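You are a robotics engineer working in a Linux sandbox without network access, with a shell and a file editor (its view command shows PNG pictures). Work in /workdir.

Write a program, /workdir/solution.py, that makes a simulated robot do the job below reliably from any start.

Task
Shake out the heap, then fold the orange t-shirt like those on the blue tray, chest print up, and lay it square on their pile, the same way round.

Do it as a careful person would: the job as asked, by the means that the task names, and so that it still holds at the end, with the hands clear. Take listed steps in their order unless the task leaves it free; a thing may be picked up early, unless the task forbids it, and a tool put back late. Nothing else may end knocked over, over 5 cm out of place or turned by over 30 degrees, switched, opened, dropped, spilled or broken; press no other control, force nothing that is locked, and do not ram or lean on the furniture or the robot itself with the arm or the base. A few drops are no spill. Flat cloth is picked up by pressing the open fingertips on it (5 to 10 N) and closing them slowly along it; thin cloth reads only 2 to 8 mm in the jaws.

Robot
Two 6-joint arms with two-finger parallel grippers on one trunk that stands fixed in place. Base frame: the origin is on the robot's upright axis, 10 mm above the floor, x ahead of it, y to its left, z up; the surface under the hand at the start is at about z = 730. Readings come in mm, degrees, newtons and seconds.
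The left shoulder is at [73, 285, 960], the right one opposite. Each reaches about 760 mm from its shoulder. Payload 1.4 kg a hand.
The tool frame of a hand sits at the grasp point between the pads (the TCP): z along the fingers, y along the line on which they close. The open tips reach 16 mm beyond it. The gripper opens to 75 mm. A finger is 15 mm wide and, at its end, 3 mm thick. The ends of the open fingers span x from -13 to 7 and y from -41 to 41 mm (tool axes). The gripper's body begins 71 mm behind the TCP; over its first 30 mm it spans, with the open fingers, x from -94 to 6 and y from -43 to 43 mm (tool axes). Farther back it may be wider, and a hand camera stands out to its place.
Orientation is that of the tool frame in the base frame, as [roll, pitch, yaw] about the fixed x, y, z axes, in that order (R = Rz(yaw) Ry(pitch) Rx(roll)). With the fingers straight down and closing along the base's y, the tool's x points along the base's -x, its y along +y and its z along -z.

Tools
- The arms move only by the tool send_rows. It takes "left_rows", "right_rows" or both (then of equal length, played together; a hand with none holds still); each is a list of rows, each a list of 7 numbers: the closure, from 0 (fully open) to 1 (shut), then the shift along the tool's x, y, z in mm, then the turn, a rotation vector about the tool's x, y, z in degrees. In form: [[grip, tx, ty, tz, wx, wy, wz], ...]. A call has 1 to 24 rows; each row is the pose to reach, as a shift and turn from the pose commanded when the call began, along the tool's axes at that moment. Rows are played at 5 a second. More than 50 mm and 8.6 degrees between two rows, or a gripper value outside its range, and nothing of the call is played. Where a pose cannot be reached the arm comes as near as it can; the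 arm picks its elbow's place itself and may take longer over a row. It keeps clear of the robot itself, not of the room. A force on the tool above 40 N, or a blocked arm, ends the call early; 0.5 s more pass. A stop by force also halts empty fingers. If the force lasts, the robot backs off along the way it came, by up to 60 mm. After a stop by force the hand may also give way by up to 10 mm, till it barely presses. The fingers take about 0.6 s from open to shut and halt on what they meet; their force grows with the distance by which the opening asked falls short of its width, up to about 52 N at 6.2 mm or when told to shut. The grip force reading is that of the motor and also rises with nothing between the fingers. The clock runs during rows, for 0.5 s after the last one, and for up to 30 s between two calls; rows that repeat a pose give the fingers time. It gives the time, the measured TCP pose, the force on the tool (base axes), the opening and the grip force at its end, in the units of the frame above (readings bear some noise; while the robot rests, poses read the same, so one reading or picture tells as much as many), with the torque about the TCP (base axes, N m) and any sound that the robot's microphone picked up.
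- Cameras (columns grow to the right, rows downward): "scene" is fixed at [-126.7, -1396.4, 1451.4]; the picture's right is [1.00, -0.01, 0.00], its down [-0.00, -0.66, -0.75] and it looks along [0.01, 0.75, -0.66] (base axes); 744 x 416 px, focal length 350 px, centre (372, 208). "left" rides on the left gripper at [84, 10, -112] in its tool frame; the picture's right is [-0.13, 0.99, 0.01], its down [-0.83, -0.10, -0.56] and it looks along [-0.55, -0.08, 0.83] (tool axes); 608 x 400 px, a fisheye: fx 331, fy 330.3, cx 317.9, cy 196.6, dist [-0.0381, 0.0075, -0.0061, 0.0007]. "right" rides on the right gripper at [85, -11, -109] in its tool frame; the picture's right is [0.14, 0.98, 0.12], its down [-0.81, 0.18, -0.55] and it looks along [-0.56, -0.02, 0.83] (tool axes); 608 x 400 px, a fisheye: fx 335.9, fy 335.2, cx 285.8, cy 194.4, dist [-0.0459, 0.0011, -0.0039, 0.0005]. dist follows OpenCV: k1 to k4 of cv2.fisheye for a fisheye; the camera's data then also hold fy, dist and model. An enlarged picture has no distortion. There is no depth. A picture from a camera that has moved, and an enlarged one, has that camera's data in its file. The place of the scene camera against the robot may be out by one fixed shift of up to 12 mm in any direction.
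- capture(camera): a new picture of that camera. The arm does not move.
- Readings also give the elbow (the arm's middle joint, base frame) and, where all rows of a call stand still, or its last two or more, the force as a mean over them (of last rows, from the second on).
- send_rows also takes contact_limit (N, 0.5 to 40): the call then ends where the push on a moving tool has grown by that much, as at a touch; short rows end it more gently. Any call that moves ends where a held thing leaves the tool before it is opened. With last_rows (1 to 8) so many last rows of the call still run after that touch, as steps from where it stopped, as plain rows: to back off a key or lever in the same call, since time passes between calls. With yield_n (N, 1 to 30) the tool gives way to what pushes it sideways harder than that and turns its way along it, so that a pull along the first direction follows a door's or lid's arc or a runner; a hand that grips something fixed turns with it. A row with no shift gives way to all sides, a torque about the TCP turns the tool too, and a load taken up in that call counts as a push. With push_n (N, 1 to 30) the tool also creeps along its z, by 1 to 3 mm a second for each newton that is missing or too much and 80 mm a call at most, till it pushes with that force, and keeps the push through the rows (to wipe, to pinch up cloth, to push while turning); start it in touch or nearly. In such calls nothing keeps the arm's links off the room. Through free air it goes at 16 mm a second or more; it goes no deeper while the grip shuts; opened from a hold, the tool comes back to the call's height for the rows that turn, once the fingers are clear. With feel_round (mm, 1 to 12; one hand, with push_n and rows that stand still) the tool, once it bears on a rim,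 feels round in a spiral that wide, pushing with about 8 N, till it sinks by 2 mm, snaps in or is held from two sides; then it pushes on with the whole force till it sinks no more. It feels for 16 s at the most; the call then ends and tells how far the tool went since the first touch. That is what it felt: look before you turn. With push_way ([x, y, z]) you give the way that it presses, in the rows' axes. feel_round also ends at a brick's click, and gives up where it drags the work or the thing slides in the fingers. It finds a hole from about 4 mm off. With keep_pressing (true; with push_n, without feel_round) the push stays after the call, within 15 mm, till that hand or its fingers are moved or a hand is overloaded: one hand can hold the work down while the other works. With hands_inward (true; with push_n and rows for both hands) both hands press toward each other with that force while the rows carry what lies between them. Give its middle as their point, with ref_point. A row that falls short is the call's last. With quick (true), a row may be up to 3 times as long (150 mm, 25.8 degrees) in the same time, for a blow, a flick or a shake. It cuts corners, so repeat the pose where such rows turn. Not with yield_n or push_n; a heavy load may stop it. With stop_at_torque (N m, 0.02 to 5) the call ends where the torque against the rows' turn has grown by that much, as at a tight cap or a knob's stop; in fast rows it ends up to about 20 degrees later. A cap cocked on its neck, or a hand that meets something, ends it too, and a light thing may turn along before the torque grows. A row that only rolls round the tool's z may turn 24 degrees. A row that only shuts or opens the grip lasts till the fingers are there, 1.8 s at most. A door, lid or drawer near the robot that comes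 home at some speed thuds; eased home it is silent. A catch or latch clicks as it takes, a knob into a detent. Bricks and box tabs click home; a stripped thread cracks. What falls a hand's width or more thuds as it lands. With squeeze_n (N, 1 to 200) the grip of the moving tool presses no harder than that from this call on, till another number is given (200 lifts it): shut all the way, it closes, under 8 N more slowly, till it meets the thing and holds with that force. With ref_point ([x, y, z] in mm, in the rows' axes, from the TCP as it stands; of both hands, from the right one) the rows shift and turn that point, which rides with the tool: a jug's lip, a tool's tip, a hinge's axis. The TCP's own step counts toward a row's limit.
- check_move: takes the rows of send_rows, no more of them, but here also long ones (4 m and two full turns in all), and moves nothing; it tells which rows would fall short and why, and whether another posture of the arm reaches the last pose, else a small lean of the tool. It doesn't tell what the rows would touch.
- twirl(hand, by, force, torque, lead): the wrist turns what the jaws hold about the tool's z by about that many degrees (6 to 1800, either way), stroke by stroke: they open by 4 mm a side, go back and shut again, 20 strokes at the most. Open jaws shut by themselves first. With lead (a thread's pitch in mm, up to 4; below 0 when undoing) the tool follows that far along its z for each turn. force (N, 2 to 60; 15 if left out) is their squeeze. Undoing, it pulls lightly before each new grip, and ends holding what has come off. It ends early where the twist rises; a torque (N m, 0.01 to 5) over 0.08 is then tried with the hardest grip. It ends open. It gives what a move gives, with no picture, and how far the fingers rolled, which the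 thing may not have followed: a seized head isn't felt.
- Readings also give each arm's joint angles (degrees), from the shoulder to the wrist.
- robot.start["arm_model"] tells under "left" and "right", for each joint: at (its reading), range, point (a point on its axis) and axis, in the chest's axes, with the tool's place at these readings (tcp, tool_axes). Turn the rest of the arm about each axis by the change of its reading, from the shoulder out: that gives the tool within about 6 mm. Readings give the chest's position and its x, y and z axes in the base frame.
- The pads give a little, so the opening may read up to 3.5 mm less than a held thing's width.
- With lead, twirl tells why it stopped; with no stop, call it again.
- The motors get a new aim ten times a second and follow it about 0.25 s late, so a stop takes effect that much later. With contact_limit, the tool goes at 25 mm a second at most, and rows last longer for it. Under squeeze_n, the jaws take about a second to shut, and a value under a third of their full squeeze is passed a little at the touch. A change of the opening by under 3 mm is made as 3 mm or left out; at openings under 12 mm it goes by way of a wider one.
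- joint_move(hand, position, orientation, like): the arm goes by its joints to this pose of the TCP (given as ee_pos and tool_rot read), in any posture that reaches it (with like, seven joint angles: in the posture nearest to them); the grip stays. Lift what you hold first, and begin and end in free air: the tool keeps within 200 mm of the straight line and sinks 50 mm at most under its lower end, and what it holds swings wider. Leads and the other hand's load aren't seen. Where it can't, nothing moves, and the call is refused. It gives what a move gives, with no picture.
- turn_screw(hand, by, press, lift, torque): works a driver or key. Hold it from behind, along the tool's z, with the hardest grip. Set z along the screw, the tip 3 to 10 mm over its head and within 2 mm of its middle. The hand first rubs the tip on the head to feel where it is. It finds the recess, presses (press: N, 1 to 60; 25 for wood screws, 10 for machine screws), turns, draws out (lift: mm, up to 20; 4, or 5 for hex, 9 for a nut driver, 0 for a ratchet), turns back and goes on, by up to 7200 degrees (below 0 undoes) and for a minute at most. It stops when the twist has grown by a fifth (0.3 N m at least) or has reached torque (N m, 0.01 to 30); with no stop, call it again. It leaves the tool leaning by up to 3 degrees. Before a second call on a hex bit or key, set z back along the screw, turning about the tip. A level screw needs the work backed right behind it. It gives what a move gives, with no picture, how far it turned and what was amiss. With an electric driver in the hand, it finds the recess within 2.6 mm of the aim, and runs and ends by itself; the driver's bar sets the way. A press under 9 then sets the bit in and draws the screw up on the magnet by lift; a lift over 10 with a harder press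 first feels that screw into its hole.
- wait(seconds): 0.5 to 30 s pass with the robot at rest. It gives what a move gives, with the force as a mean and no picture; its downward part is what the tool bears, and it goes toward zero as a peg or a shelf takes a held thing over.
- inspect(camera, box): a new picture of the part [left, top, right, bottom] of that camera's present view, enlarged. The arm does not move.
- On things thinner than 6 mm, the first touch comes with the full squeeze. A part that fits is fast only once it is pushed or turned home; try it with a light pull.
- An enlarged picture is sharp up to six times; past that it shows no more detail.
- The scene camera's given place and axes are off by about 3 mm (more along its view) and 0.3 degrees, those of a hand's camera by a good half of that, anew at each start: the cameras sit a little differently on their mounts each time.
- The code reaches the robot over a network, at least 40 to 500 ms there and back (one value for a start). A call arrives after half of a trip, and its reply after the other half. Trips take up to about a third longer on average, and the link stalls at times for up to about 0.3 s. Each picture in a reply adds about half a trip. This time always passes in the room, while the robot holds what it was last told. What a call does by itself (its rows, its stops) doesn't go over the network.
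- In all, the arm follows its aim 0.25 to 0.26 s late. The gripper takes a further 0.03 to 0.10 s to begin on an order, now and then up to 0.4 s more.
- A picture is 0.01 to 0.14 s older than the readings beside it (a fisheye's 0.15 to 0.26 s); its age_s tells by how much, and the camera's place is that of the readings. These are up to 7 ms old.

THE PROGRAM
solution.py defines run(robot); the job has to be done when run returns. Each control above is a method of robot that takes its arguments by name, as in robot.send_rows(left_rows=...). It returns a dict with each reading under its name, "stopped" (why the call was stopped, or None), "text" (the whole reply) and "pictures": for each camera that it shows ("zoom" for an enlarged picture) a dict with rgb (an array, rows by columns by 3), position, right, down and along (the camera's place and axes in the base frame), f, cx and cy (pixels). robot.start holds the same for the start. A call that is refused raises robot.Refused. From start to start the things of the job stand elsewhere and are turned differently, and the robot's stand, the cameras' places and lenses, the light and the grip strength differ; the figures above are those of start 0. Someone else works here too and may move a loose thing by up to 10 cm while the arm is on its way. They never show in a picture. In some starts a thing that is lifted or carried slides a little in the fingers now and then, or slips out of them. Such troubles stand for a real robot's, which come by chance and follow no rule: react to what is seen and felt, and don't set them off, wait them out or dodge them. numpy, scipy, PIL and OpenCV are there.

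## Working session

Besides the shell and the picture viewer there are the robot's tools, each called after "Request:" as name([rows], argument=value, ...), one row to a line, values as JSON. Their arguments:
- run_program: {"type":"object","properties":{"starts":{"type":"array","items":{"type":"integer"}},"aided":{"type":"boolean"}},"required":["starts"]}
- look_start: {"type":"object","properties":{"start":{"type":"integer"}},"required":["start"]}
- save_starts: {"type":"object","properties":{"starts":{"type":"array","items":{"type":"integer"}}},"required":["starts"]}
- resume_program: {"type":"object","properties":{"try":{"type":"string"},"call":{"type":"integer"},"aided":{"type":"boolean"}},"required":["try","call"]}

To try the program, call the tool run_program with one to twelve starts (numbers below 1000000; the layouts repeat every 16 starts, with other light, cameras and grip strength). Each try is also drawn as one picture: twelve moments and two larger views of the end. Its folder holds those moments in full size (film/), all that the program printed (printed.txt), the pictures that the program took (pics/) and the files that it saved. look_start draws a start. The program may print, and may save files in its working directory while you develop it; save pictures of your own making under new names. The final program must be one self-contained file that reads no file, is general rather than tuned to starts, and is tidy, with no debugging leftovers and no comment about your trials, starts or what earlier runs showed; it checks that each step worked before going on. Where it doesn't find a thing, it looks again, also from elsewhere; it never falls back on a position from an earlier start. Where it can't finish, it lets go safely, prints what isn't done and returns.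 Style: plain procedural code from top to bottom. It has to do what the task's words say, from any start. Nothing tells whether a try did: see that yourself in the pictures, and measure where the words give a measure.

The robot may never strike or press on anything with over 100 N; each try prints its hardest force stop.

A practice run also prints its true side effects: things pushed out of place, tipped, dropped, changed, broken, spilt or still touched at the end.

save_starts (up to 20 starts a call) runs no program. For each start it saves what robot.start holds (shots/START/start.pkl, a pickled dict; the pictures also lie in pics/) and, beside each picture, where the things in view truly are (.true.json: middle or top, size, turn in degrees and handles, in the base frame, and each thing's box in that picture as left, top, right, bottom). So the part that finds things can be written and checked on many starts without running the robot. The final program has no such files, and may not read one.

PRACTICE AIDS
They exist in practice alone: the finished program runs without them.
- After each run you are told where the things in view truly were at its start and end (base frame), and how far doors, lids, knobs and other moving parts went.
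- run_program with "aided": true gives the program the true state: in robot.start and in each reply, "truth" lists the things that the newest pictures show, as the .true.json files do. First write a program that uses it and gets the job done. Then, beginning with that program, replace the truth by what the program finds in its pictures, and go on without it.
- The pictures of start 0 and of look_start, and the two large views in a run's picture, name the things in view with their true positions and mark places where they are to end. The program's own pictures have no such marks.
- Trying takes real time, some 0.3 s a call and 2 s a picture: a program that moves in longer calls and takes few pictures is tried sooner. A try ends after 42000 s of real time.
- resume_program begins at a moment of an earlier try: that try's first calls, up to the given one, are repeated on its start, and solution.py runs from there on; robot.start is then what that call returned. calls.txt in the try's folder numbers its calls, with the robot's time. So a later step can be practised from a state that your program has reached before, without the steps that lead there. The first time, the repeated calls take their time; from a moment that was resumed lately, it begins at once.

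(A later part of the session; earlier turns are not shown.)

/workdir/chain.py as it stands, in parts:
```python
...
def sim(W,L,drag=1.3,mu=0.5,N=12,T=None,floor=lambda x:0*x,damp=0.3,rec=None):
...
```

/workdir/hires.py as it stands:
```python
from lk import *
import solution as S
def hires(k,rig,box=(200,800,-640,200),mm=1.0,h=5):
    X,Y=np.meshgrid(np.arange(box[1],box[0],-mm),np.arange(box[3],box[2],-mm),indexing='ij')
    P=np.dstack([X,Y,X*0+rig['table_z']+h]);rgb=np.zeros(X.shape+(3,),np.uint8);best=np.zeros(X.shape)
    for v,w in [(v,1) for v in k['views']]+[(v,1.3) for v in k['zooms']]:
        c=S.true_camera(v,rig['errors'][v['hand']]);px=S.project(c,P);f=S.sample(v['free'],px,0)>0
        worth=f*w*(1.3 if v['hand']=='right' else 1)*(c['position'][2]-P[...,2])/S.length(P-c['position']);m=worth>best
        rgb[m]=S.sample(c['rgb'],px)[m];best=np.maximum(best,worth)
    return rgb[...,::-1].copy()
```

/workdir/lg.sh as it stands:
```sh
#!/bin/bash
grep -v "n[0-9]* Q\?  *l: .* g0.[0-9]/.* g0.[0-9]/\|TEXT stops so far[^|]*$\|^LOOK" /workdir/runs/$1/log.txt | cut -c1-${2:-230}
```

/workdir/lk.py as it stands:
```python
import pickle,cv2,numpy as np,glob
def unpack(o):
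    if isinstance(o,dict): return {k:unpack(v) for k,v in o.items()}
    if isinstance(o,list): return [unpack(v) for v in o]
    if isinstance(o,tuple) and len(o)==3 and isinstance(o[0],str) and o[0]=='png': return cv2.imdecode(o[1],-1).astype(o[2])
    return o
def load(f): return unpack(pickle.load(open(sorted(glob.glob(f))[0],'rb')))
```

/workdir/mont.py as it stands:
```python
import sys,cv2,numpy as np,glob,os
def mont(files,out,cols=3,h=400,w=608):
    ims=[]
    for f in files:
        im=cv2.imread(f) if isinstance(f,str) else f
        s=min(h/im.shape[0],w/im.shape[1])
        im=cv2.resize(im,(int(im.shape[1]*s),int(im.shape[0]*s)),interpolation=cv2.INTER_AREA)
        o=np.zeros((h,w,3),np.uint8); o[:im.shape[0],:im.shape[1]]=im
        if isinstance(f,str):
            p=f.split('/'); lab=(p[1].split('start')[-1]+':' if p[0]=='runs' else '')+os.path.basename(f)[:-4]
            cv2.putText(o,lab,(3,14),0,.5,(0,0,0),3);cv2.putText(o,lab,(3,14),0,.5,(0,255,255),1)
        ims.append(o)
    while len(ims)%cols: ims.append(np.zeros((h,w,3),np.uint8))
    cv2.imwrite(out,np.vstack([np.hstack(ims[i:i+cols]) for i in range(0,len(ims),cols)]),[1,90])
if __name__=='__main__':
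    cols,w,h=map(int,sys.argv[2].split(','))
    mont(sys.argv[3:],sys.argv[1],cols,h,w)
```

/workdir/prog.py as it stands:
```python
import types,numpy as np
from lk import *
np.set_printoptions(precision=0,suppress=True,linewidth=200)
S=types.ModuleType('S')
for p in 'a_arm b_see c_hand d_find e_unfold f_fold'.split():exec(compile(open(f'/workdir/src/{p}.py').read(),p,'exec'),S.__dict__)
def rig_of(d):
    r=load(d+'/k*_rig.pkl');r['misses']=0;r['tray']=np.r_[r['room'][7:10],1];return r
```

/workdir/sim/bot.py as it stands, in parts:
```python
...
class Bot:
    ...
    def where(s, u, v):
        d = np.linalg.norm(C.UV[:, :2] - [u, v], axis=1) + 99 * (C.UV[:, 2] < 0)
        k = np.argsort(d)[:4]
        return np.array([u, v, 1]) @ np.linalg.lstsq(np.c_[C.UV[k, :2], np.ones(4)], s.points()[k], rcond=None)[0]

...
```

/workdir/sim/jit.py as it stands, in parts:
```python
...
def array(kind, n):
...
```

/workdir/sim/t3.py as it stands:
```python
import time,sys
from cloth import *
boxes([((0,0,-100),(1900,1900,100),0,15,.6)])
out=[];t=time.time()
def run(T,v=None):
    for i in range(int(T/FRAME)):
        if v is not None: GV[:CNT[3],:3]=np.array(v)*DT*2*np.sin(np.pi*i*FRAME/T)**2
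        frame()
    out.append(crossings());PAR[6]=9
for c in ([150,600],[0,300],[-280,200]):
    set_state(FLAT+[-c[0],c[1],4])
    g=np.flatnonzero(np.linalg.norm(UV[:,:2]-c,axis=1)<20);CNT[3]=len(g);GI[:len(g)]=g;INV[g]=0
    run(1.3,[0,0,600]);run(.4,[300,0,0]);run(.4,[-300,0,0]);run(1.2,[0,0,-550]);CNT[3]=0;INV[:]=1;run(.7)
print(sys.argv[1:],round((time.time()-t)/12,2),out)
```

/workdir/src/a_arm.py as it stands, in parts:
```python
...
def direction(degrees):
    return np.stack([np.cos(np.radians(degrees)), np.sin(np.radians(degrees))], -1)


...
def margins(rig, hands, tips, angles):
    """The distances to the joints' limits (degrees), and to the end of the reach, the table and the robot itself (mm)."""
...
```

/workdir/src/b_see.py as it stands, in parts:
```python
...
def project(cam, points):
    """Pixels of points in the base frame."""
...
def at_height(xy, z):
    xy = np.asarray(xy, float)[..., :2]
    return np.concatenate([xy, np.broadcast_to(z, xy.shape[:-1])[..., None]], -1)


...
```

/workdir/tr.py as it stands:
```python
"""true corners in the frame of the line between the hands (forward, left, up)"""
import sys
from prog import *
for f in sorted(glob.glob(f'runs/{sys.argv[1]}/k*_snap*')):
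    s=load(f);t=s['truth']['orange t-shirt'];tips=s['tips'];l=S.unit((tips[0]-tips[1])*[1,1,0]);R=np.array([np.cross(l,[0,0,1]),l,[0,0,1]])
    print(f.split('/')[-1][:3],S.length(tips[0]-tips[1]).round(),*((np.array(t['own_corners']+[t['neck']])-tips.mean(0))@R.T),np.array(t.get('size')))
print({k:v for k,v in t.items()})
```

View /workdir/v/m.jpg

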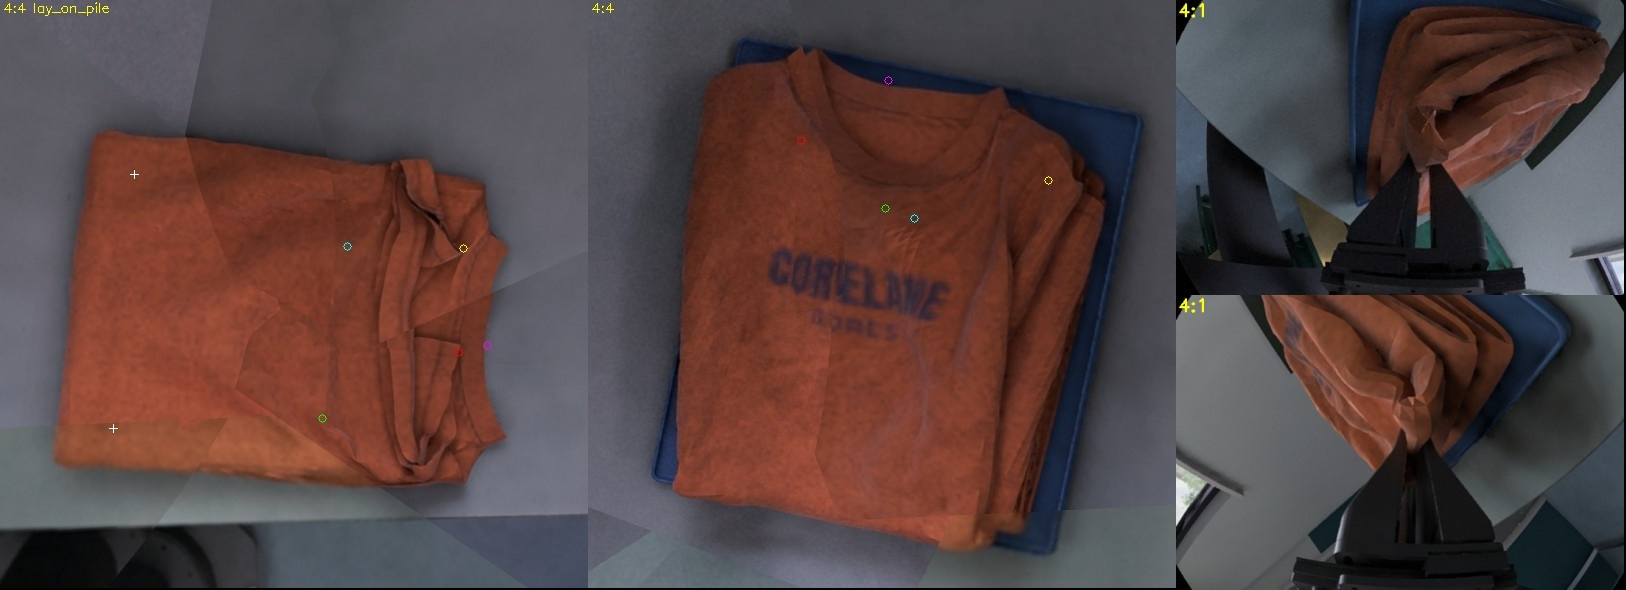

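```bash
cd /workdir && export OMP_NUM_THREADS=1; python tr.py 022_start4 | tail -1; python tr.py 021_start4 | tail -1; cat t3.py tp.py; cat > q.py <<'E'
from prog import *
rig=rig_of('runs/020_start4')
mid=np.array([429,-129.]);ax=S.direction(-5.)
for inset in (30,40,48,55,62):
    sp=S.at_height(mid+np.outer([-1,1],ax)*(132-inset),735.6)
    for fl,fr in ((0,0),(0,180),(180,0),(180,180)):
        out=[]
        for skew in (0,-10,-20):
            tl,tr=np.meshgrid(np.arange(0,56,3.),np.arange(-30,21,3.),indexing='ij')
            sl,sr=(1 if fl==0 else -1),(1 if fr==0 else -1)
            A=np.stack([np.stack([tl*0-5-fl,sl*tl,tl*0-12*sl],-1),np.stack([tl*0-5+fr+skew,sr*tr,tl*0-12*sr],-1)],-2)
            m=S.margins(rig,S.HANDS,np.broadcast_to(sp,A.shape),A).min(-1)
            c=np.where(m>=4,tl+abs(tr),1000-m);i=np.unravel_index(c.argmin(),c.shape);out.append((skew,int(tl[i]),int(tr[i]),round(m[i])))
        print(inset,fl,fr,out)
E
python q.py
```

```text
{'name': 'orange t-shirt', 'centre': [482.0, 250.0, 788.0], 'corners': [[623.0, 75.0, 772.0], [683.0, 345.0, 780.0], [343.0, 386.0, 811.0], [313.0, 158.0, 798.0]], 'top_z': 822.0, 'own_corners': [[623.0, 267.0, 791.0], [602.0, 155.0, 781.0], [565.0, 287.0, 798.0], [551.0, 196.0, 780.0]], 'lies_open': 0.28, 'neck': [667.0, 215.0, 777.0]}
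{'name': 'orange t-shirt', 'centre': [486.0, 250.0, 788.0], 'corners': [[628.0, 89.0, 790.0], [684.0, 371.0, 776.0], [358.0, 398.0, 813.0], [318.0, 152.0, 806.0]], 'top_z': 823.0, 'own_corners': [[626.0, 299.0, 793.0], [593.0, 102.0, 788.0], [571.0, 232.0, 798.0], [564.0, 209.0, 781.0]], 'lies_open': 0.3, 'neck': [675.0, 230.0, 776.0]}
import tp
from tp import *
np.set_printoptions(linewidth=250)
tc=S.carry
for n in (2,3,4,5,6,7,10):
    rig=rg(n);tp.res=[]
    c=S.on_table(rig,478-131,(rig['room'][2]+S.left_end(rig))/2+25-360);strip=dict(pose=np.r_[c[:2],rig['table_yaw']+90,1],length=665,sides=np.array([[-131.]*9,[131.]*9]))
    def cr(rig,path,ridges,stiffness,**k):
        global E;E=path[-1];p=S.plan_carry(rig,S.HANDS,path,ridges,stiffness=stiffness);print(n,'pull',S.margins(rig,S.HANDS,p['path'],p['angles']).min().round(),p['angles'][4].ravel(),p['angles'][-5].ravel(),E[:,:2].ravel(),S.left_end(rig))
    S.carry=cr;S.pull_nearer(rig,strip);S.carry=tc
    hd=S.heading(E[0]-E[1]);c=E[1,:2]-85*S.direction(hd)-113*S.direction(hd+90);strip['pose']=np.r_[c,hd,1]
    S.fold_in_half(rig,strip);print('  half',np.array(tp.res[-1]),strip['pose'],S.table_coordinates(rig,c)[1]-rig['room'][2])
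    pk=dict(pose=np.r_[c+(S.GOAL-92-c[1])*S.direction(hd),hd,1],length=338,width=266)
    for yaw in (-15,10):
        x=rig['tray'][0]+20;sh=S.placed([x,0,yaw,1],[-100,145])[0];y=np.sqrt(700**2-(sh[0]-60)**2)-300-sh[1]
        pile=dict(pose=np.r_[S.placed([x,y,yaw,1],[0,171])[0],180+yaw,1],length=342)
        S.lay_on_pile(rig,pk,pile);a=tp.P['angles'];print('  lay',np.array([x,y,yaw]),np.array(tp.res[-1][:3]),a[4].ravel(),a[11].ravel(),a[19].ravel(),a[28].ravel())
from prog import *
import pickle,itertools,sys
def carry(rig,path,ridges,leans,n,sweeps,st,**k):
    global P
    try:
        P=p=S.plan_carry(rig,S.HANDS,path,ridges,leans,sweeps=sweeps,stiffness=st);m=S.margins(rig,S.HANDS,p['path'],p['angles'])
        R=S.attitude(*np.moveaxis(p['angles'],-1,0))[4:-6];d=S.unit(p['path'][:,0]-p['path'][:,1])[4:-6]
        r=np.einsum('khij,ki->khj',R,d);tw=np.degrees(np.arccos(np.clip((r*r[0]).sum(-1),-1,1)))
        res.append([m[:,:80].min(),5*m[:,80:].min(),*S.wrap(p['angles'][4,:,0]-np.broadcast_to(ridges,path.shape[:2])[0],180),*tw.max(0),*tw[-1],*p['angles'][4,:,1],*p['angles'][-7,:,2]])
    except S.Trouble as e:
        v=e.__traceback__.tb_next.tb_frame.f_locals;P=v;m=S.margins(rig,S.HANDS,v['path'],v['angles']);res.append([m.min(),*np.unravel_index(m.argmin(),m.shape)]+[99]*9)
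S.carry=carry
def rg(n):
    rig=pickle.load(open(f'v/rig{n}.pkl','rb'));rig['tray']=np.r_[rig['room'][7:10],1];return rig
def show(rig):
    m=S.margins(rig,S.HANDS,P['path'],P['angles'])
    for k in range(len(m)):print(k,P['path'][k].ravel(),P['angles'][k].ravel(),[(int(i),int(m[k,i])) for i in np.flatnonzero(m[k]<8)])
if __name__=='__main__':
  rig=rg(4)
  for x,hd,S.GOAL in itertools.product((420,470),(80,90,100),(-260,-300,-340)):
    res=[];c=np.array([x,-260])-330*S.direction(hd)
    strip=dict(pose=np.r_[c,hd,1],length=662,sides=np.array([[-131.]*9,[131.]*9]))
    S.fold_in_half(rig,strip);print(x,hd,S.GOAL,np.array(res[0]))
30 0 0 [(0, 21, 9, 3), (-10, 21, 12, 3), (-20, 18, 15, 4)]
30 0 180 [(0, 0, 6, -31), (-10, 0, 15, -20), (-20, 0, 18, -8)]
30 180 0 [(0, 33, 9, 2), (-10, 33, 9, 2), (-20, 33, 12, 2)]
30 180 180 [(0, 0, 6, -31), (-10, 0, 15, -20), (-20, 0, 18, -8)]
40 0 0 [(0, 30, 6, 4), (-10, 30, 9, 4), (-20, 27, 12, 5)]
40 0 180 [(0, 0, 6, -31), (-10, 0, 15, -19), (-20, 6, 18, -8)]
40 180 0 [(0, 33, 6, 1), (-10, 33, 6, 1), (-20, 33, 9, 1)]
40 180 180 [(0, 0, 6, -31), (-10, 0, 15, -19), (-20, 3, 18, -8)]
48 0 0 [(0, 36, 6, 3), (-10, 36, 6, 4), (-20, 33, 9, 5)]
48 0 180 [(0, 0, 6, -30), (-10, 0, 18, -19), (-20, 9, 18, -7)]
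48 180 0 [(0, 36, 3, 0), (-10, 36, 6, 0), (-20, 36, 6, 0)]
48 180 180 [(0, 0, 6, -30), (-10, 0, 18, -19), (-20, 6, 18, -7)]
55 0 0 [(0, 42, 3, 5), (-10, 42, 6, 5), (-20, 36, 6, 5)]
55 0 180 [(0, 0, 9, -29), (-10, 0, 18, -18), (-20, 15, 18, -6)]
55 180 0 [(0, 36, 3, -1), (-10, 36, 3, -1), (-20, 36, 3, -1)]
55 180 180 [(0, 0, 9, -29), (-10, 0, 18, -18), (-20, 12, 18, -6)]
62 0 0 [(0, 45, 0, 3), (-10, 45, 3, 5), (-20, 39, 3, 5)]
62 0 180 [(0, 0, 9, -29), (-10, 0, 18, -17), (-20, 21, 18, -6)]
62 180 0 [(0, 36, 0, -2), (-10, 36, 0, -2), (-20, 36, 0, -2)]
62 180 180 [(0, 0, 9, -29), (-10, 0, 18, -17), (-20, 15, 18, -6)]
```

```bash
cd /workdir && export OMP_NUM_THREADS=1; cat > q.py <<'E'
from prog import *
import cv2
ims=[]
for f in ('020_start4/k04','021_start4/k04','022_start4/k02'):
    k=load(f'runs/{f}_look.pkl');print({n:(t.get('top_z'),t.get('centre')) for n,t in k['truth'].items()})
    c=k['side'];u,v=S.project(c,np.array([490,240,780.])).astype(int)
    ims.append(cv2.resize(c['rgb'][v-70:v+70,u-150:u+150,::-1],None,fx=2,fy=2,interpolation=cv2.INTER_CUBIC))
    print(c['rgb'].shape)
cv2.imwrite('v/m1.jpg',np.vstack(ims))
E
python q.py; BOX="(270,740,0,470)" H=40 python vw.py 020 4 1 0.6 4; python -c "
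import cv2,numpy as np
L=[cv2.imread('v/'+n+'.jpg') for n in ('m1','m')];h=max(map(len,L));cv2.imwrite('v/m.jpg',np.hstack([np.pad(x,((0,h-len(x)),(0,0),(0,0))) for x in L]))"
```

```text
{'orange t-shirt': (778.0, [418.0, -246.0, 745.0]), 'folded orange t-shirt': (776.0, [510.0, 241.0, 766.0]), 'folded orange t-shirt2': (756.0, [503.0, 236.0, 747.0]), 'shirt tray': (None, [509.0, 236.0, 739.0])}
(416, 744, 3)
{'orange t-shirt': (814.0, [487.0, 250.0, 787.0]), 'folded orange t-shirt': (776.0, [510.0, 241.0, 765.0]), 'folded orange t-shirt2': (756.0, [503.0, 236.0, 747.0]), 'shirt tray': (None, [509.0, 236.0, 739.0])}
(416, 744, 3)
{'orange t-shirt': (814.0, [482.0, 250.0, 787.0]), 'folded orange t-shirt': (776.0, [510.0, 241.0, 765.0]), 'folded orange t-shirt2': (756.0, [503.0, 236.0, 747.0]), 'shirt tray': (None, [509.0, 236.0, 739.0])}
(416, 744, 3)
```

View /workdir/v/m.jpg

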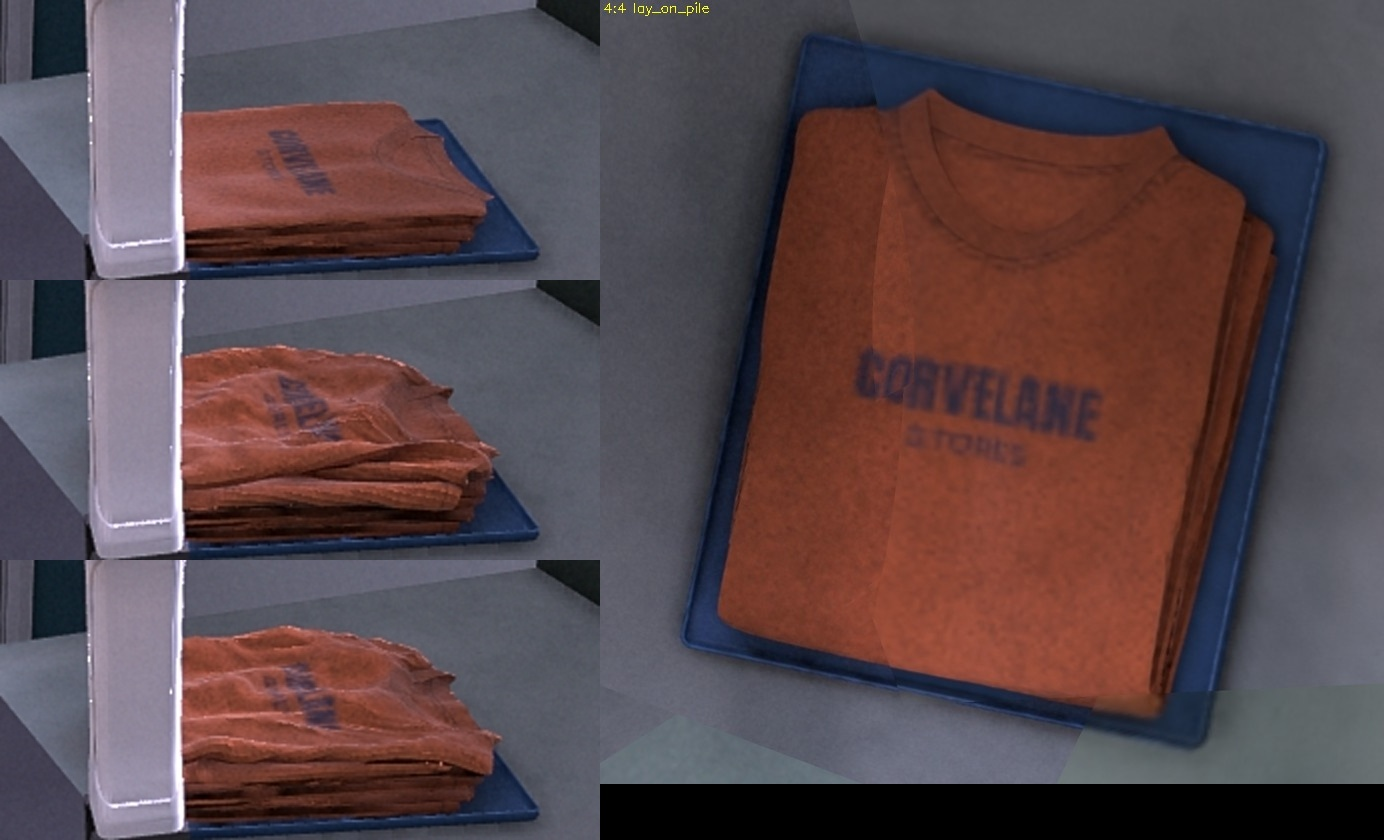

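```bash
cd /workdir && export OMP_NUM_THREADS=1; cat chain.py | head -60; cat sim/jit.py | head -30; which gcc cc; python - <<'E'
from prog import *
for f in sorted(glob.glob('runs/015_start4/k*_look.pkl'))+sorted(glob.glob('runs/019_start4/k*_look.pkl')):
    k=load(f);print(f,{n[:8]:(t.get('top_z'),t.get('lies_open')) for n,t in k['truth'].items()})
E
```

```text
import numpy as np
def sim(W,L,drag=1.3,mu=0.5,N=12,T=None,floor=lambda x:0*x,damp=0.3,rec=None):
    # W [B,rows,2] mm, first row = rest position. returns chain at end [B,N+1,2]
    B=len(W);dt=0.002;l=L/N
    X=W[:,:1]-np.arange(N+1)[None,:,None]*np.array([0,l])
    ex=np.maximum(-X[...,1],0);X[...,0]+=ex;X[...,1]+=ex
    V=np.zeros_like(X);h=W[:,0].copy();hv=np.zeros_like(h);w=np.r_[0,np.ones(N-1),2][None,:,None]
    for s in range(int((T or (W.shape[1]-1)*.2+.3)/dt)):
        u=min(s*dt/.2,W.shape[1]-1.0001);i=int(u);aim=W[:,i]+(W[:,i+1]-W[:,i])*(u-i)
        hv+=dt*(15**2*(aim-h)-2*.8*15*hv);h=h+dt*hv
        t=np.gradient(X,axis=1);t/=np.linalg.norm(t,axis=-1,keepdims=True)+1e-9;n=t[...,::-1]*[1,-1];vn=(V*n).sum(-1,keepdims=True)
        V+=dt*(np.array([0,-9810])-drag*1e-3*abs(vn)*vn*n-damp*V)
        P=X+dt*V;P[:,0]=h
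        for it in range(2):
          for a in (0,1):
            A=P[:,a:-1:2];Bq=P[:,a+1::2];d=Bq-A;r=np.linalg.norm(d,axis=-1,keepdims=True);wa=w[:,a:-1:2];wb=w[:,a+1::2]
            c=d*(1-l/r)/(wa+wb);A+=wa*c;Bq-=wb*c
        pen=np.maximum(floor(P[...,0])-P[...,1],0);P[...,1]+=pen;dx=P[...,0]-X[...,0];P[...,0]-=np.clip(dx,-mu*pen,mu*pen)
        V=(P-X)/dt;X=P
        if rec is not None and s%50==0:rec.append(X.copy())
    return X
"""Tiny compiler: a Python subset -> x86-64 (EVEX xmm).  Types: int and vec4 (scalars are broadcast)."""
import ast, ctypes, inspect, mmap, struct, textwrap, collections
import numpy as np

SIZE = 160 << 20
BUF = mmap.mmap(-1, SIZE, flags=mmap.MAP_PRIVATE | mmap.MAP_ANONYMOUS)
BASE = ctypes.addressof(ctypes.c_char.from_buffer(BUF))
CODE = mmap.mmap(-1, 4 << 20, flags=mmap.MAP_PRIVATE | mmap.MAP_ANONYMOUS, prot=7)
CBASE = ctypes.addressof(ctypes.c_char.from_buffer(CODE))
top, ctop, KINDS, CONST = [4096], [0], {}, {}


def alloc(n):
    o = top[0]
    top[0] += (n + 63) // 64 * 64 + (64 if n > 1024 else 0)
    assert top[0] < SIZE
    return o


def array(kind, n):
    data = None
    if not np.isscalar(n):
        data = np.asarray(n)
        if kind != 'v':
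            data = data.ravel()
        n = len(data)
    o = alloc(n * (16 if kind == 'v' else 4))
    a = np.frombuffer(BUF, np.int32 if kind == 'i' else np.float32, n * (4 if kind == 'v' else 1), o)
    if kind == 'v':
        a = a.reshape(n, 4)
runs/015_start4/k01_look.pkl {'orange t': (757.0, 0.86), 'folded o': (756.0, None), 'shirt tr': (None, None)}
runs/015_start4/k02_look.pkl {'orange t': (757.0, 0.86), 'folded o': (756.0, None), 'shirt tr': (None, None)}
runs/015_start4/k03_look.pkl {'orange t': (762.0, 0.75), 'folded o': (756.0, None), 'shirt tr': (None, None)}
runs/015_start4/k05_look.pkl {'orange t': (766.0, 0.49), 'folded o': (756.0, None), 'shirt tr': (None, None)}
runs/015_start4/k06_look.pkl {'orange t': (767.0, 0.49), 'folded o': (756.0, None), 'shirt tr': (None, None)}
runs/015_start4/k09_look.pkl {'orange t': (784.0, 0.26), 'folded o': (756.0, None), 'shirt tr': (None, None)}
runs/015_start4/k10_look.pkl {'orange t': (784.0, 0.26), 'folded o': (756.0, None), 'shirt tr': (None, None)}
runs/015_start4/k11_look.pkl {'orange t': (784.0, 0.26), 'folded o': (756.0, None), 'shirt tr': (None, None)}
runs/015_start4/k12_look.pkl {'orange t': (784.0, 0.26), 'folded o': (756.0, None), 'shirt tr': (None, None)}
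runs/019_start4/k01_look.pkl {'orange t': (766.0, 0.49), 'folded o': (756.0, None), 'shirt tr': (None, None)}
runs/019_start4/k02_look.pkl {'orange t': (766.0, 0.49), 'folded o': (756.0, None), 'shirt tr': (None, None)}
runs/019_start4/k03_look.pkl {'orange t': (765.0, 0.49), 'folded o': (756.0, None), 'shirt tr': (None, None)}
runs/019_start4/k04_look.pkl {'orange t': (765.0, 0.49), 'folded o': (756.0, None), 'shirt tr': (None, None)}
runs/019_start4/k06_look.pkl {'orange t': (778.0, 0.25), 'folded o': (756.0, None), 'shirt tr': (None, None)}which: no gcc in (/usr/local/sbin:/usr/local/bin:/usr/sbin:/usr/bin:/sbin:/bin)
which: no cc in (/usr/local/sbin:/usr/local/bin:/usr/sbin:/usr/bin:/sbin:/bin)
```

```bash
cd /workdir && export OMP_NUM_THREADS=1; cat > q.py <<'E'
import numpy as np
from chain import sim
np.set_printoptions(precision=0,suppress=True,linewidth=220)
L=325;END=330
def old():
    w=[(200-180*s,L+58-50*s) for s in (0,.2,.42,.64,.85,.97,1)]
    return w+[(20+s*(END-20),r*(L-7)) for s,r in ((0.03, 0.97), (0.14, 0.9), (0.29, 0.82), (0.46, 0.71), (0.63, 0.57), (0.78, 0.42), (0.89, 0.27), (0.96, 0.14), (1, 0.045))]
TAIL=[(215,135),(270,85),(305,45),(330,15)]
C={'old':old(),
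'slow':[(200-200*s,L+58-45*s) for s in (0,.2,.42,.64,.85,.97,1)]+[(10,310),(45,270),(100,225),(158,180)]+TAIL,
'a':[(200-180*s,L+58-35*s) for s in (0,.1,.25,.45,.72,1)]+[(25,315),(50,262),(100,222),(158,180)]+TAIL,
'b':[(200-180*s,L+58-35*s) for s in (0,.1,.2,.35,.65,1)]+[(25,300),(70,245),(140,192)]+TAIL,
'c':[(200-180*s,L+58-35*s) for s in (0,.1,.2,.35,.65,1)]+[(50,285),(105,225),(160,180)]+TAIL,
'd':[(200-150*s,L+58-35*s) for s in (0,.05,.15,.3,.62,1)]+[(55,300),(90,245),(150,192)]+TAIL,
'e':[(200-180*s,L+58-35*s) for s in (0,.15,.35,.55,.77,1)]+[(30,300),(75,245),(140,192)]+TAIL,
'f':[(200-120*s,L+58-40*s) for s in (0,.0,.0,.15,.55,1)]+[(80,290),(105,235),(160,185)]+TAIL,
}
n=max(map(len,C.values()));W=np.array([[w[0]]*(n-len(w))+w for w in C.values()],float)*[-1,1]
print(list(C))
for drag,damp in ((0,0.3),(1.3,0.3),(4,0.3),(0,3)):
  for l in (L,L-55):
    rec=[];X=sim(W,l,drag=drag,mu=0.8,damp=damp,rec=rec,N=10);R=np.array(rec)
    k=np.argmax(R[:,:,-1,1]<1,0);i=np.arange(len(W))
    print(drag,damp,l,'touch',-R[k,i,-1,0],'lean',R[k,i,-1,0]-R[k,i,-3,0],'slack',l-(X[:,-1,0]-X[:,0,0]))
E
time python q.py
```

```text
['old', 'slow', 'a', 'b', 'c', 'd', 'e', 'f']
0 0.3 325 touch [ 36.  16. -14.   4.  13.  27.  17.  59.] lean [ -7.  -6.  -8.  -1. -11.   1.  -3. -10.] slack [66. 66. 66. 66. 66. 66. 66. 66.]
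0 0.3 270 touch [ 80.  24.   2. -28.   0.   6.  -0.  26.] lean [23. 30. 14. 34. 45. 35. 30. 38.] slack [46.  1.  1.  2.  2.  2.  2.  2.]
1.3 0.3 325 touch [ 27.   7. -21.  10.  19.  34.  15.  69.] lean [ -2.  -3.  -7.  -3. -12.  -1.  -3. -13.] slack [66. 66. 66. 66. 66. 66. 66. 66.]
1.3 0.3 270 touch [ 77.  31.   0. -28.  -1.   6.   0.  25.] lean [23. 27. 14. 34. 45. 34. 30. 38.] slack [40.  2.  2.  2.  2.  2.  2.  2.]
4 0.3 325 touch [ 15.  -7. -15.  21.  30.  46.  14.  83.] lean [  4.   1. -12.  -6. -15.  -4.  -3. -15.] slack [ 66.  66.  66.  66.  66.  66.  66. 131.]
4 0.3 270 touch [ 74.  20.  -2. -26.  -2.   6.  -0.  28.] lean [21.  5. 15. 34. 44. 34. 30. 36.] slack [35.  2.  2.  2.  2.  2.  2.  1.]
0 3 325 touch [ 10. -11.  -1.  36.  45.  64.  23. 103.] lean [  4.   2. -19.  -9. -17.  -8.  -4. -18.] slack [ 66.  66.  66.  66.  66.  66.  66. 131.]
0 3 270 touch [ 63.  29.  -4. -25.  -6.   9.   2.  37.] lean [21. 19. 15. 31. 42. 29. 25. 32.] slack [20.  2.  2.  2.  2.  2.  2.  1.]
real	0m1.807s
user	0m1.754s
sys	0m0.023s
```

```bash
cd /workdir && export OMP_NUM_THREADS=1; cat > q.py <<'E'
import numpy as np
from chain import sim
np.set_printoptions(precision=0,suppress=True,linewidth=220)
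L=325
TAIL=[(240,160),(285,105),(315,55),(330,15)]
def ap(first,sh,z=(380,380,378,375,370,360)):return [(first+(200-first)*(1-s),h) for s,h in zip(sh,z)]
C={
'a':ap(40,(0,.1,.2,.35,.65,1))+[(45,340),(90,285),(170,220)]+TAIL,
'b':ap(60,(0,.05,.1,.25,.6,1))+[(62,335),(100,275),(175,215)]+TAIL,
'c':ap(80,(0,0,0,.1,.55,1))+[(80,335),(110,270),(180,210)]+TAIL,
'd':ap(100,(0,-.1,-.2,-.2,.4,1))+[(100,335),(120,265),(180,205)]+TAIL,
'e':ap(60,(0,.15,.3,.5,.75,1))+[(62,335),(100,275),(175,215)]+TAIL,
'f':ap(60,(0,.05,.1,.25,.55,.87))+[(60,340),(100,280),(175,215)]+TAIL,
'g':ap(70,(0,.0,.0,.2,.6,1))+[(70,345),(95,280),(165,215)]+TAIL,
'h':ap(70,(0,.0,.1,.4,.75,1))+[(75,335),(115,270),(180,210)]+TAIL,
}
n=max(map(len,C.values()));W=np.array([[w[0]]*(n-len(w))+w for w in C.values()],float)*[-1,1]
print(list(C))
for l in (L+12,L-12,L-55):
  for drag,damp in ((0,0.3),(1.3,0.3),(4,0.3),(0,3)):
    rec=[];X=sim(W,l,drag=drag,mu=0.8,damp=damp,rec=rec,N=10);R=np.array(rec)
    k=np.argmax(R[:,:,-1,1]<1,0);i=np.arange(len(W))
    print(drag,damp,l,'touch',-R[k,i,-1,0],'lean',R[k,i,-1,0]-R[k,i,-3,0],'slack',l-(X[:,-1,0]-X[:,0,0]))
E
time python q.py
```

```text
['a', 'b', 'c', 'd', 'e', 'f', 'g', 'h']
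0 0.3 337 touch [-29. -22. -24. -34.  42.  11. -34.  24.] lean [21. 18. 52. 65. -5. -1. 33. 67.] slack [ 4.  4.  4. 12. 72. 70.  3. 33.]
1.3 0.3 337 touch [-20.   0.  -5. -12.  41.  26. -22.   9.] lean [12.  9. 16. 50. -4.  6. 33. 59.] slack [ 4.  2.  4.  3. 69. 71.  3. 22.]
4 0.3 337 touch [-4. 21. 32. 45. 40. 38.  1. 18.] lean [ 0. -0.  4.  7. -4.  3. 16. 11.] slack [ 3. 69. 69. 69. 69. 69.  3.  9.]
0 3 337 touch [20. 45. 60. 78. 50. 58. 25. 38.] lean [-1. -9. -7. -7. -6. -3.  1.  4.] slack [69. 69. 69. 71. 69. 69. 69. 69.]
0 0.3 313 touch [-24. -18.  -8. -10.  24.   6.  -6.  24.] lean [39. 44. 44. 46. 16. 22. 41. 20.] slack [38. 29. 30. 32. 32. 17. 12. 50.]
1.3 0.3 313 touch [-23. -14.  -2.  -1.  23.  11.  -3.  24.] lean [39. 43. 42. 45. 15. 18. 40. 19.] slack [23. 18. 20. 15. 31.  9.  4. 40.]
4 0.3 313 touch [-19.  -3.  15.  20.  23.  23.   5.  24.] lean [38. 38. 37. 43. 15.  5. 35. 19.] slack [ 3.  4.  3.  3. 26.  6.  4. 26.]
0 3 313 touch [-8. 20. 22. 32. 33. 21. 21. 32.] lean [28. 25. 18. 20. 10.  7. 24. 14.] slack [ 4.  4. 42. 36.  4.  4.  4. 64.]
0 0.3 270 touch [ 98. 104. 111.  89.  94.  89. 110. 119.] lean [53. 54. 54. 45. 54. 54. 52. 31.] slack [67. 59. 60. 60. 54. 54. 54. 58.]
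1.3 0.3 270 touch [ 88.  92.  77.  81.  68.  80. 100. 109.] lean [53. 54. 34. 42. 28. 54. 53. 32.] slack [55. 49. 49. 49. 49. 49. 49. 55.]
4 0.3 270 touch [47. 55. 67. 73. 64. 47. 84. 95.] lean [24. 31. 33. 37. 27. 31. 54. 31.] slack [41. 38. 37. 31. 36. 36. 31. 49.]
0 3 270 touch [42. 46. 60. 70. 57. 42. 55. 79.] lean [21. 29. 30. 32. 26. 29. 21. 29.] slack [33. 28. 27. 22. 26. 27. 20. 35.]
real	0m2.136s
user	0m2.097s
sys	0m0.021s
```

```bash
cd /workdir && export OMP_NUM_THREADS=1; cat > q.py <<'E'
import numpy as np,sys
from chain import sim
np.set_printoptions(precision=0,suppress=True,linewidth=220)
L=325;F=float(sys.argv[1]);rng=np.random.default_rng(0)
def build(P):
    n=len(P);o=np.ones(n)
    d=np.c_[200*o,P[:,:8],305*o,330*o];z=np.c_[380*o,380*o,380*o,P[:,8:],55*o,15*o]
    return np.stack([-np.maximum(d,F),np.minimum(z,385)],-1)
D=np.array([(0.5,.3),(3,.3),(1,2.)])
def ev(P,show=False):
    W=build(P);n=len(P);c=0;dr,da=(np.repeat(D[:,i],n)[:,None,None] for i in (0,1))
    for l,wt in ((L+12,1),(L-20,1),(L-60,.6)):
        rec=[];X=sim(np.tile(W,(3,1,1)),l,drag=dr,mu=0.8,damp=da,rec=rec,N=10);R=np.array(rec)
        k=np.argmax(R[:,:,-1,1]<1,0);i=np.arange(3*n);far=R[:,:,-1,0].max(0);lean=R[k,i,-1,0]-R[k,i,-3,0];sl=l-(X[:,-1,0]-X[:,0,0])
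        if show:print(l,'far',-far,'lean',lean,'slack',sl)
        c=c+(wt*(sl+.5*np.maximum(20-lean,0)+.5*np.maximum(l-330+20-far,0))+.5*np.maximum(far-50,0)).reshape(3,n).mean(0)
    return c+2e-3*(np.diff(np.concatenate([W[:,:1],W],1),2,axis=1)**2).sum((1,2))
m=np.array([190,170,115,F,F+10,F+70,190,255,375,365,310,245,185,120.]);s=np.full(14,18.)
for it in range(22):
    P=m+s*rng.normal(size=(130,14));c=ev(P);E=P[np.argsort(c)[:18]];m=E.mean(0);s=.6*s+.4*E.std(0)+.5
print(F,ev(m[None],True),build(m[None])[0].T*[[-1],[1]])
E
(python q.py 30 > a.log &  python q.py 70 > b.log; wait); cat a.log b.log
```

```text
337 far [-45. -37. -27.] lean [67. 55. 21.] slack [1. 1. 1.]
305 far [-33. -25. -15.] lean [60. 57. 45.] slack [1. 1. 2.]
265 far [-18. -15.  -9.] lean [23. 23. 21.] slack [5. 2. 2.]
30.0 [30.] [[200. 170. 129.  72.  30.  47.  96. 167. 244. 305. 330.]
 [380. 380. 380. 385. 385. 337. 248. 172. 107.  55.  15.]]
337 far [-54. -27. -12.] lean [63. 67. 34.] slack [1. 1. 1.]
305 far [-42. -21.  -8.] lean [39. 39. 36.] slack [1. 1. 1.]
265 far [-37. -13.   0.] lean [35. 49. 36.] slack [55.  2.  1.]
70.0 [53.] [[200. 193. 167.  84.  70.  92. 130. 188. 250. 305. 330.]
 [380. 380. 380. 385. 379. 319. 216. 147.  97.  55.  15.]]
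```

```bash
cd /workdir && export OMP_NUM_THREADS=1; python tr.py 020_start4 | head -5;  python tr.py 021_start4 | head -3; ./lg.sh 020_start4 | grep -A14 "PLAN lay" | cut -c1-150;  ./lg.sh 019_start4 | cut -c1-200
```

```text
k05 201.0 [-235.    6. -101.] [-228.  -76.  -83.] [-135.   73.  -99.] [-132.  -67.  -85.] [-260.   -3. -103.] None
k06 201.0 [  -6.   68. -304.] [  -8.  -81. -289.] [  21.   49. -224.] [ -13.  -43. -239.] [  28.    0. -332.] None
k07 198.0 [  -5.   74. -302.] [  24. -117. -283.] [  25.   26. -236.] [   5.  -28. -246.] [  13.   -6. -309.] None
k08 197.0 [ 141.   71. -167.] [ 157. -113. -174.] [ 138.   20. -149.] [ 132.  -26. -162.] [ 157.   -9. -170.] None
k09 202.0 [259.  74. -13.] [ 273. -115.  -18.] [236.  22.   4.] [236. -26. -10.] [282.  -4. -19.] None
k01 200.0 [   8.   80. -308.] [  33. -114. -278.] [  28.   18. -237.] [   5.  -29. -246.] [  50.    3. -323.] None
k02 202.0 [  65.   79. -262.] [  72.  -95. -269.] [  27.    7. -247.] [  -2.  -16. -253.] [ 130.   28. -293.] None
k03 206.0 [268.  84.  -4.] [ 274. -116.   -9.] [227.   7.   1.] [225. -17. -16.] [330.  26. -21.] None
PLAN lay_on_pile 35 4.0 3 95 [ 327.3 -120.7  735.6  530.2 -137.7  735.6] [-14.8  26.8 -12.1 135.5 -14.9  11.8] [343.8 373.8 794.6 304.3 174.1 794.6] [
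[598.4 +7.7 w4/113] send_rows n19 Q  l: [323.4 -89.7 933. ] F[-0.1 -0.5  0. ] g62.3/0.1 r: [ 533.1 -117.   926.2] F[-5.3 -2.9 -1.1] g61.4/0.1
[602.3 +3.9 w46/159] send_rows n13 Q  l: [ 332.  -123.3  766.3] F[ 0.8  2.5 11.7] g7.1/32.8 r: [ 535.4 -121.1  755.6] F[2.  2.  9.2] g6.8/38.5
[603.8 +1.5 w21/179] send_rows n4 Q  l: [ 323.4 -116.2  860.9] F[ 0.2 -0.7 -0.5] g6.2/29.8 r: [ 525.3 -133.8  856. ] F[ 5.   2.5 -0.7] g6.5/38.2
SNAP 5 lay_on_pile [ 327.8 -112.6  838.5  526.7 -138.5  837. ]
[605.8 +2.0 w20/206] send_rows n5 Q  l: [ 351.3   49.6 1125.4] F[-0.8 -1.  -0.4] g6.2/28.5 r: [ 477.7 -108.7 1123.3] F[4.7 1.5 3.1] g6.5/36.4
SNAP 6 lay_on_pile [ 356.    54.6 1105.6  482.5 -102.  1103. ]
[608.5 +2.7 w37/250] send_rows n8 Q  l: [ 646.6  312.8 1108.3] F[-4.3 -1.9 -4.1] g6.2/28.8 r: [ 602.5  108.2 1103.8] F[-5.4 -6.4 -3.8] g6.2/36.0
SNAP 7 lay_on_pile [ 657.6  306.  1086.7  620.9  111.9 1086.7]
[610.3 +1.8 w28/288] send_rows n4 Q  l: [505.8 343.  968.2] F[4.1 1.8 0.3] g6.2/28.2 r: [463.2 143.1 963.8] F[ 3.1  6.2 -0.6] g6.2/36.1
SNAP 8 lay_on_pile [515.3 335.4 947.9 479.6 141.2 946.4]
[612.4 +2.1 w35/334] send_rows n5 Q  l: [385.8 370.1 815.5] F[ 1.1 -0.6  1.6] g6.2/28.6 r: [338.2 170.4 814.7] F[ 0.8  2.9 -0.8] g6.2/35.5
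SNAP 9 lay_on_pile [394.1 362.1 796.1 354.2 164.6 796.2]
[615.5 +3.1 w31/372] send_rows n9 Q  l: [361.3 384.  982.3] F[-0.8  0.5 -2.8] g36.0/0.1 r: [286.8 166.4 985.2] F[ 0.5  0.1 -1.2] g36.3/0.1
TRAY [506.9 233.5 -11.3   1. ] calls 134
TRAY [518.9 349.5   7.6   1. ] calls 23
PILE [678.8 378.4 188.9   1. ] (np.float64(342.96263400925324), np.float64(265.29495288135263))
STATE strip 92.8 None
TRAY [517.9 348.5   7.3   1. ] calls 44
NEAT [ 610.7 -540.8   91.1    1. ] 667 260 1.015 [-133. -129. -128. -127. -130. -130. -131. -128. -129. -129. -130. -129. -132. -131. -129.  123.  127.  128.  127.  130.  130.  133.  132.  133.  133. 
STRICT True
PLAN pull_nearer 14 10.0 0 9 [ 491.6   84.4  734.6  502.  -457.8  734.6] [-89.    0.5   0.  -89.    0.3   0. ] [ 364.    44.4  747.6  287.9 -496.7  747.6] [-96.3   0.4   0.  -96.3   0.2   0. ]
[436.3 +6.0 w3/55] send_rows n15 Q  l: [488.4  81.  923.5] F[-5.7  4.1 -2.1] g46.5/0.1 r: [ 499.6 -466.5  919.4] F[-0.2  0.7  0. ] g46.5/0.1
[443.9 +7.6 w104/159] send_rows n11 Q  l: [498.8  73.8 754.7] F[-1.1  0.4  6. ] g7.4/13.4 r: [ 508.4 -469.5  752.8] F[ 0.2 -0.6  5.8] g4.0/55.5
[447.1 +3.2 w36/195] send_rows n12 Q  l: [370.4  28.6 930. ] F[-0.7  1.1 -1.2] g36.3/0.1 r: [ 301.7 -521.2  928.2] F[-2.1  1.4 -2. ] g36.0/0.0
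STATE strip 92.8 None
TRAY [518.9 350.5   7.6   1. ] calls 68
NEAT [ 365.2 -589.1   80.7    1. ] 663 258 1.015 [-129. -127. -127. -128. -128. -129. -128. -126. -127. -131. -128. -129. -130. -132. -135.  121.  125.  126.  126.  130.  129.  131.  130.  133.  132. 
STRICT True
PLAN fold_in_half 26 5.0 4 82 [366.4  44.5 734.6 576.3  10.  734.6] [-9.6 28.9 -7.  -2.7 34.4 -6.9] [ 299.5 -362.3  762.6  509.4 -396.8  762.6] [-12.9  15.9 -50.8  -3.3  24.1  -4.6]
[464.8 +4.9 w3/221] send_rows n9 Q  l: [374.5  59.3 927.1] F[0.1 0.4 0.5] g54.2/0.2 r: [550.3  24.1 922.9] F[-1.8 -1.3 -1.5] g54.2/0.0
[466.4 +1.6 w9/229] send_rows n11 Q stopped in row 6 (left hand): the force on the tool passed its limit at 42 N (the readings are from after the stop); the commanded pose is now the measured one l: [
    TEXT stops so far: 1, the hardest at 42 N | stopped in row 6 (left hand): the force on the tool passed its limit at 42 N (the readings are from after the stop); the commanded pose is now the measu
TROUBLE a move ended early (stopped in row 6 (left hand): the force on the tool passed its limit at 42 N (the readings are from after the stop); the commanded pose is now the measured one)
[473.8 +7.4 w67/312] send_rows n2   l: [367.3  63.1 762.4] F[ 0.  -0.4  0.1] g33.5/0.3 r: [576.2  38.6 768.6] F[0.9 1.  0.5] g34.1/0.1
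[475.6 +1.8 w12/324] send_rows n6 Q  l: [472.7 167.7 898.3] F[-0.5 -0.6 -0.9] g33.5/0.0 r: [ 691.5 -150.7  987. ] F[-8.3 -3.2 -1. ] g34.1/0.0
STATE strip 92.8 None
TRAY [518.9 350.5   7.6   1. ] calls 95
NEAT [ 364.8 -590.1   80.6    1. ] 663 259 1.014 [-128. -128. -127. -128. -128. -129. -129. -126. -127. -129. -128. -129. -131. -134. -138.  121.  124.  126.  126.  130.  130.  131.  130.  133.  133. 
STRICT True
PLAN fold_in_half 26 6.0 4 95 [366.2  43.4 734.6 580.    7.9 734.6] [-9.1 28.  -7.  -2.8 35.  -6.9] [ 298.9 -361.7  762.6  512.6 -397.2  762.6] [-12.1  15.  -50.3  -3.5  24.6  -4. ]
[491.8 +4.6 w2/348] send_rows n9 Q  l: [374.1  59.6 928. ] F[ 0.8 -0.1  2.6] g53.9/0.1 r: [558.2  16.8 930. ] F[-7.7 -5.3 -1.8] g53.6/0.1
[499.4 +7.6 w77/425] send_rows n11 Q  l: [367.3  42.  759.4] F[-0.3  2.4  8.1] g6.8/14.7 r: [576.6  24.  760.5] F[-2.  -1.1  5.3] g5.6/34.2
[503.7 +4.3 w49/475] send_rows n18 Q  l: [ 301.7 -317.   792.6] F[ 3.2 -5.2  0. ] g6.2/12.1 r: [ 517.  -352.   782.6] F[-0.4  0.5  1.7] g4.0/55.4
SNAP 5 fold_in_half [ 304.9 -318.5  767.1  519.6 -348.7  762.9]
[506.9 +3.2 w32/515] send_rows n9 Q  l: [ 287.  -331.5  965.1] F[ 1.4 -5.6  0.4] g36.0/0.1 r: [ 508.7 -398.6  949.3] F[-6.8  1.6 -2.9] g36.0/0.0
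TRAY [518.9 350.5   7.6   1. ] calls 123
```

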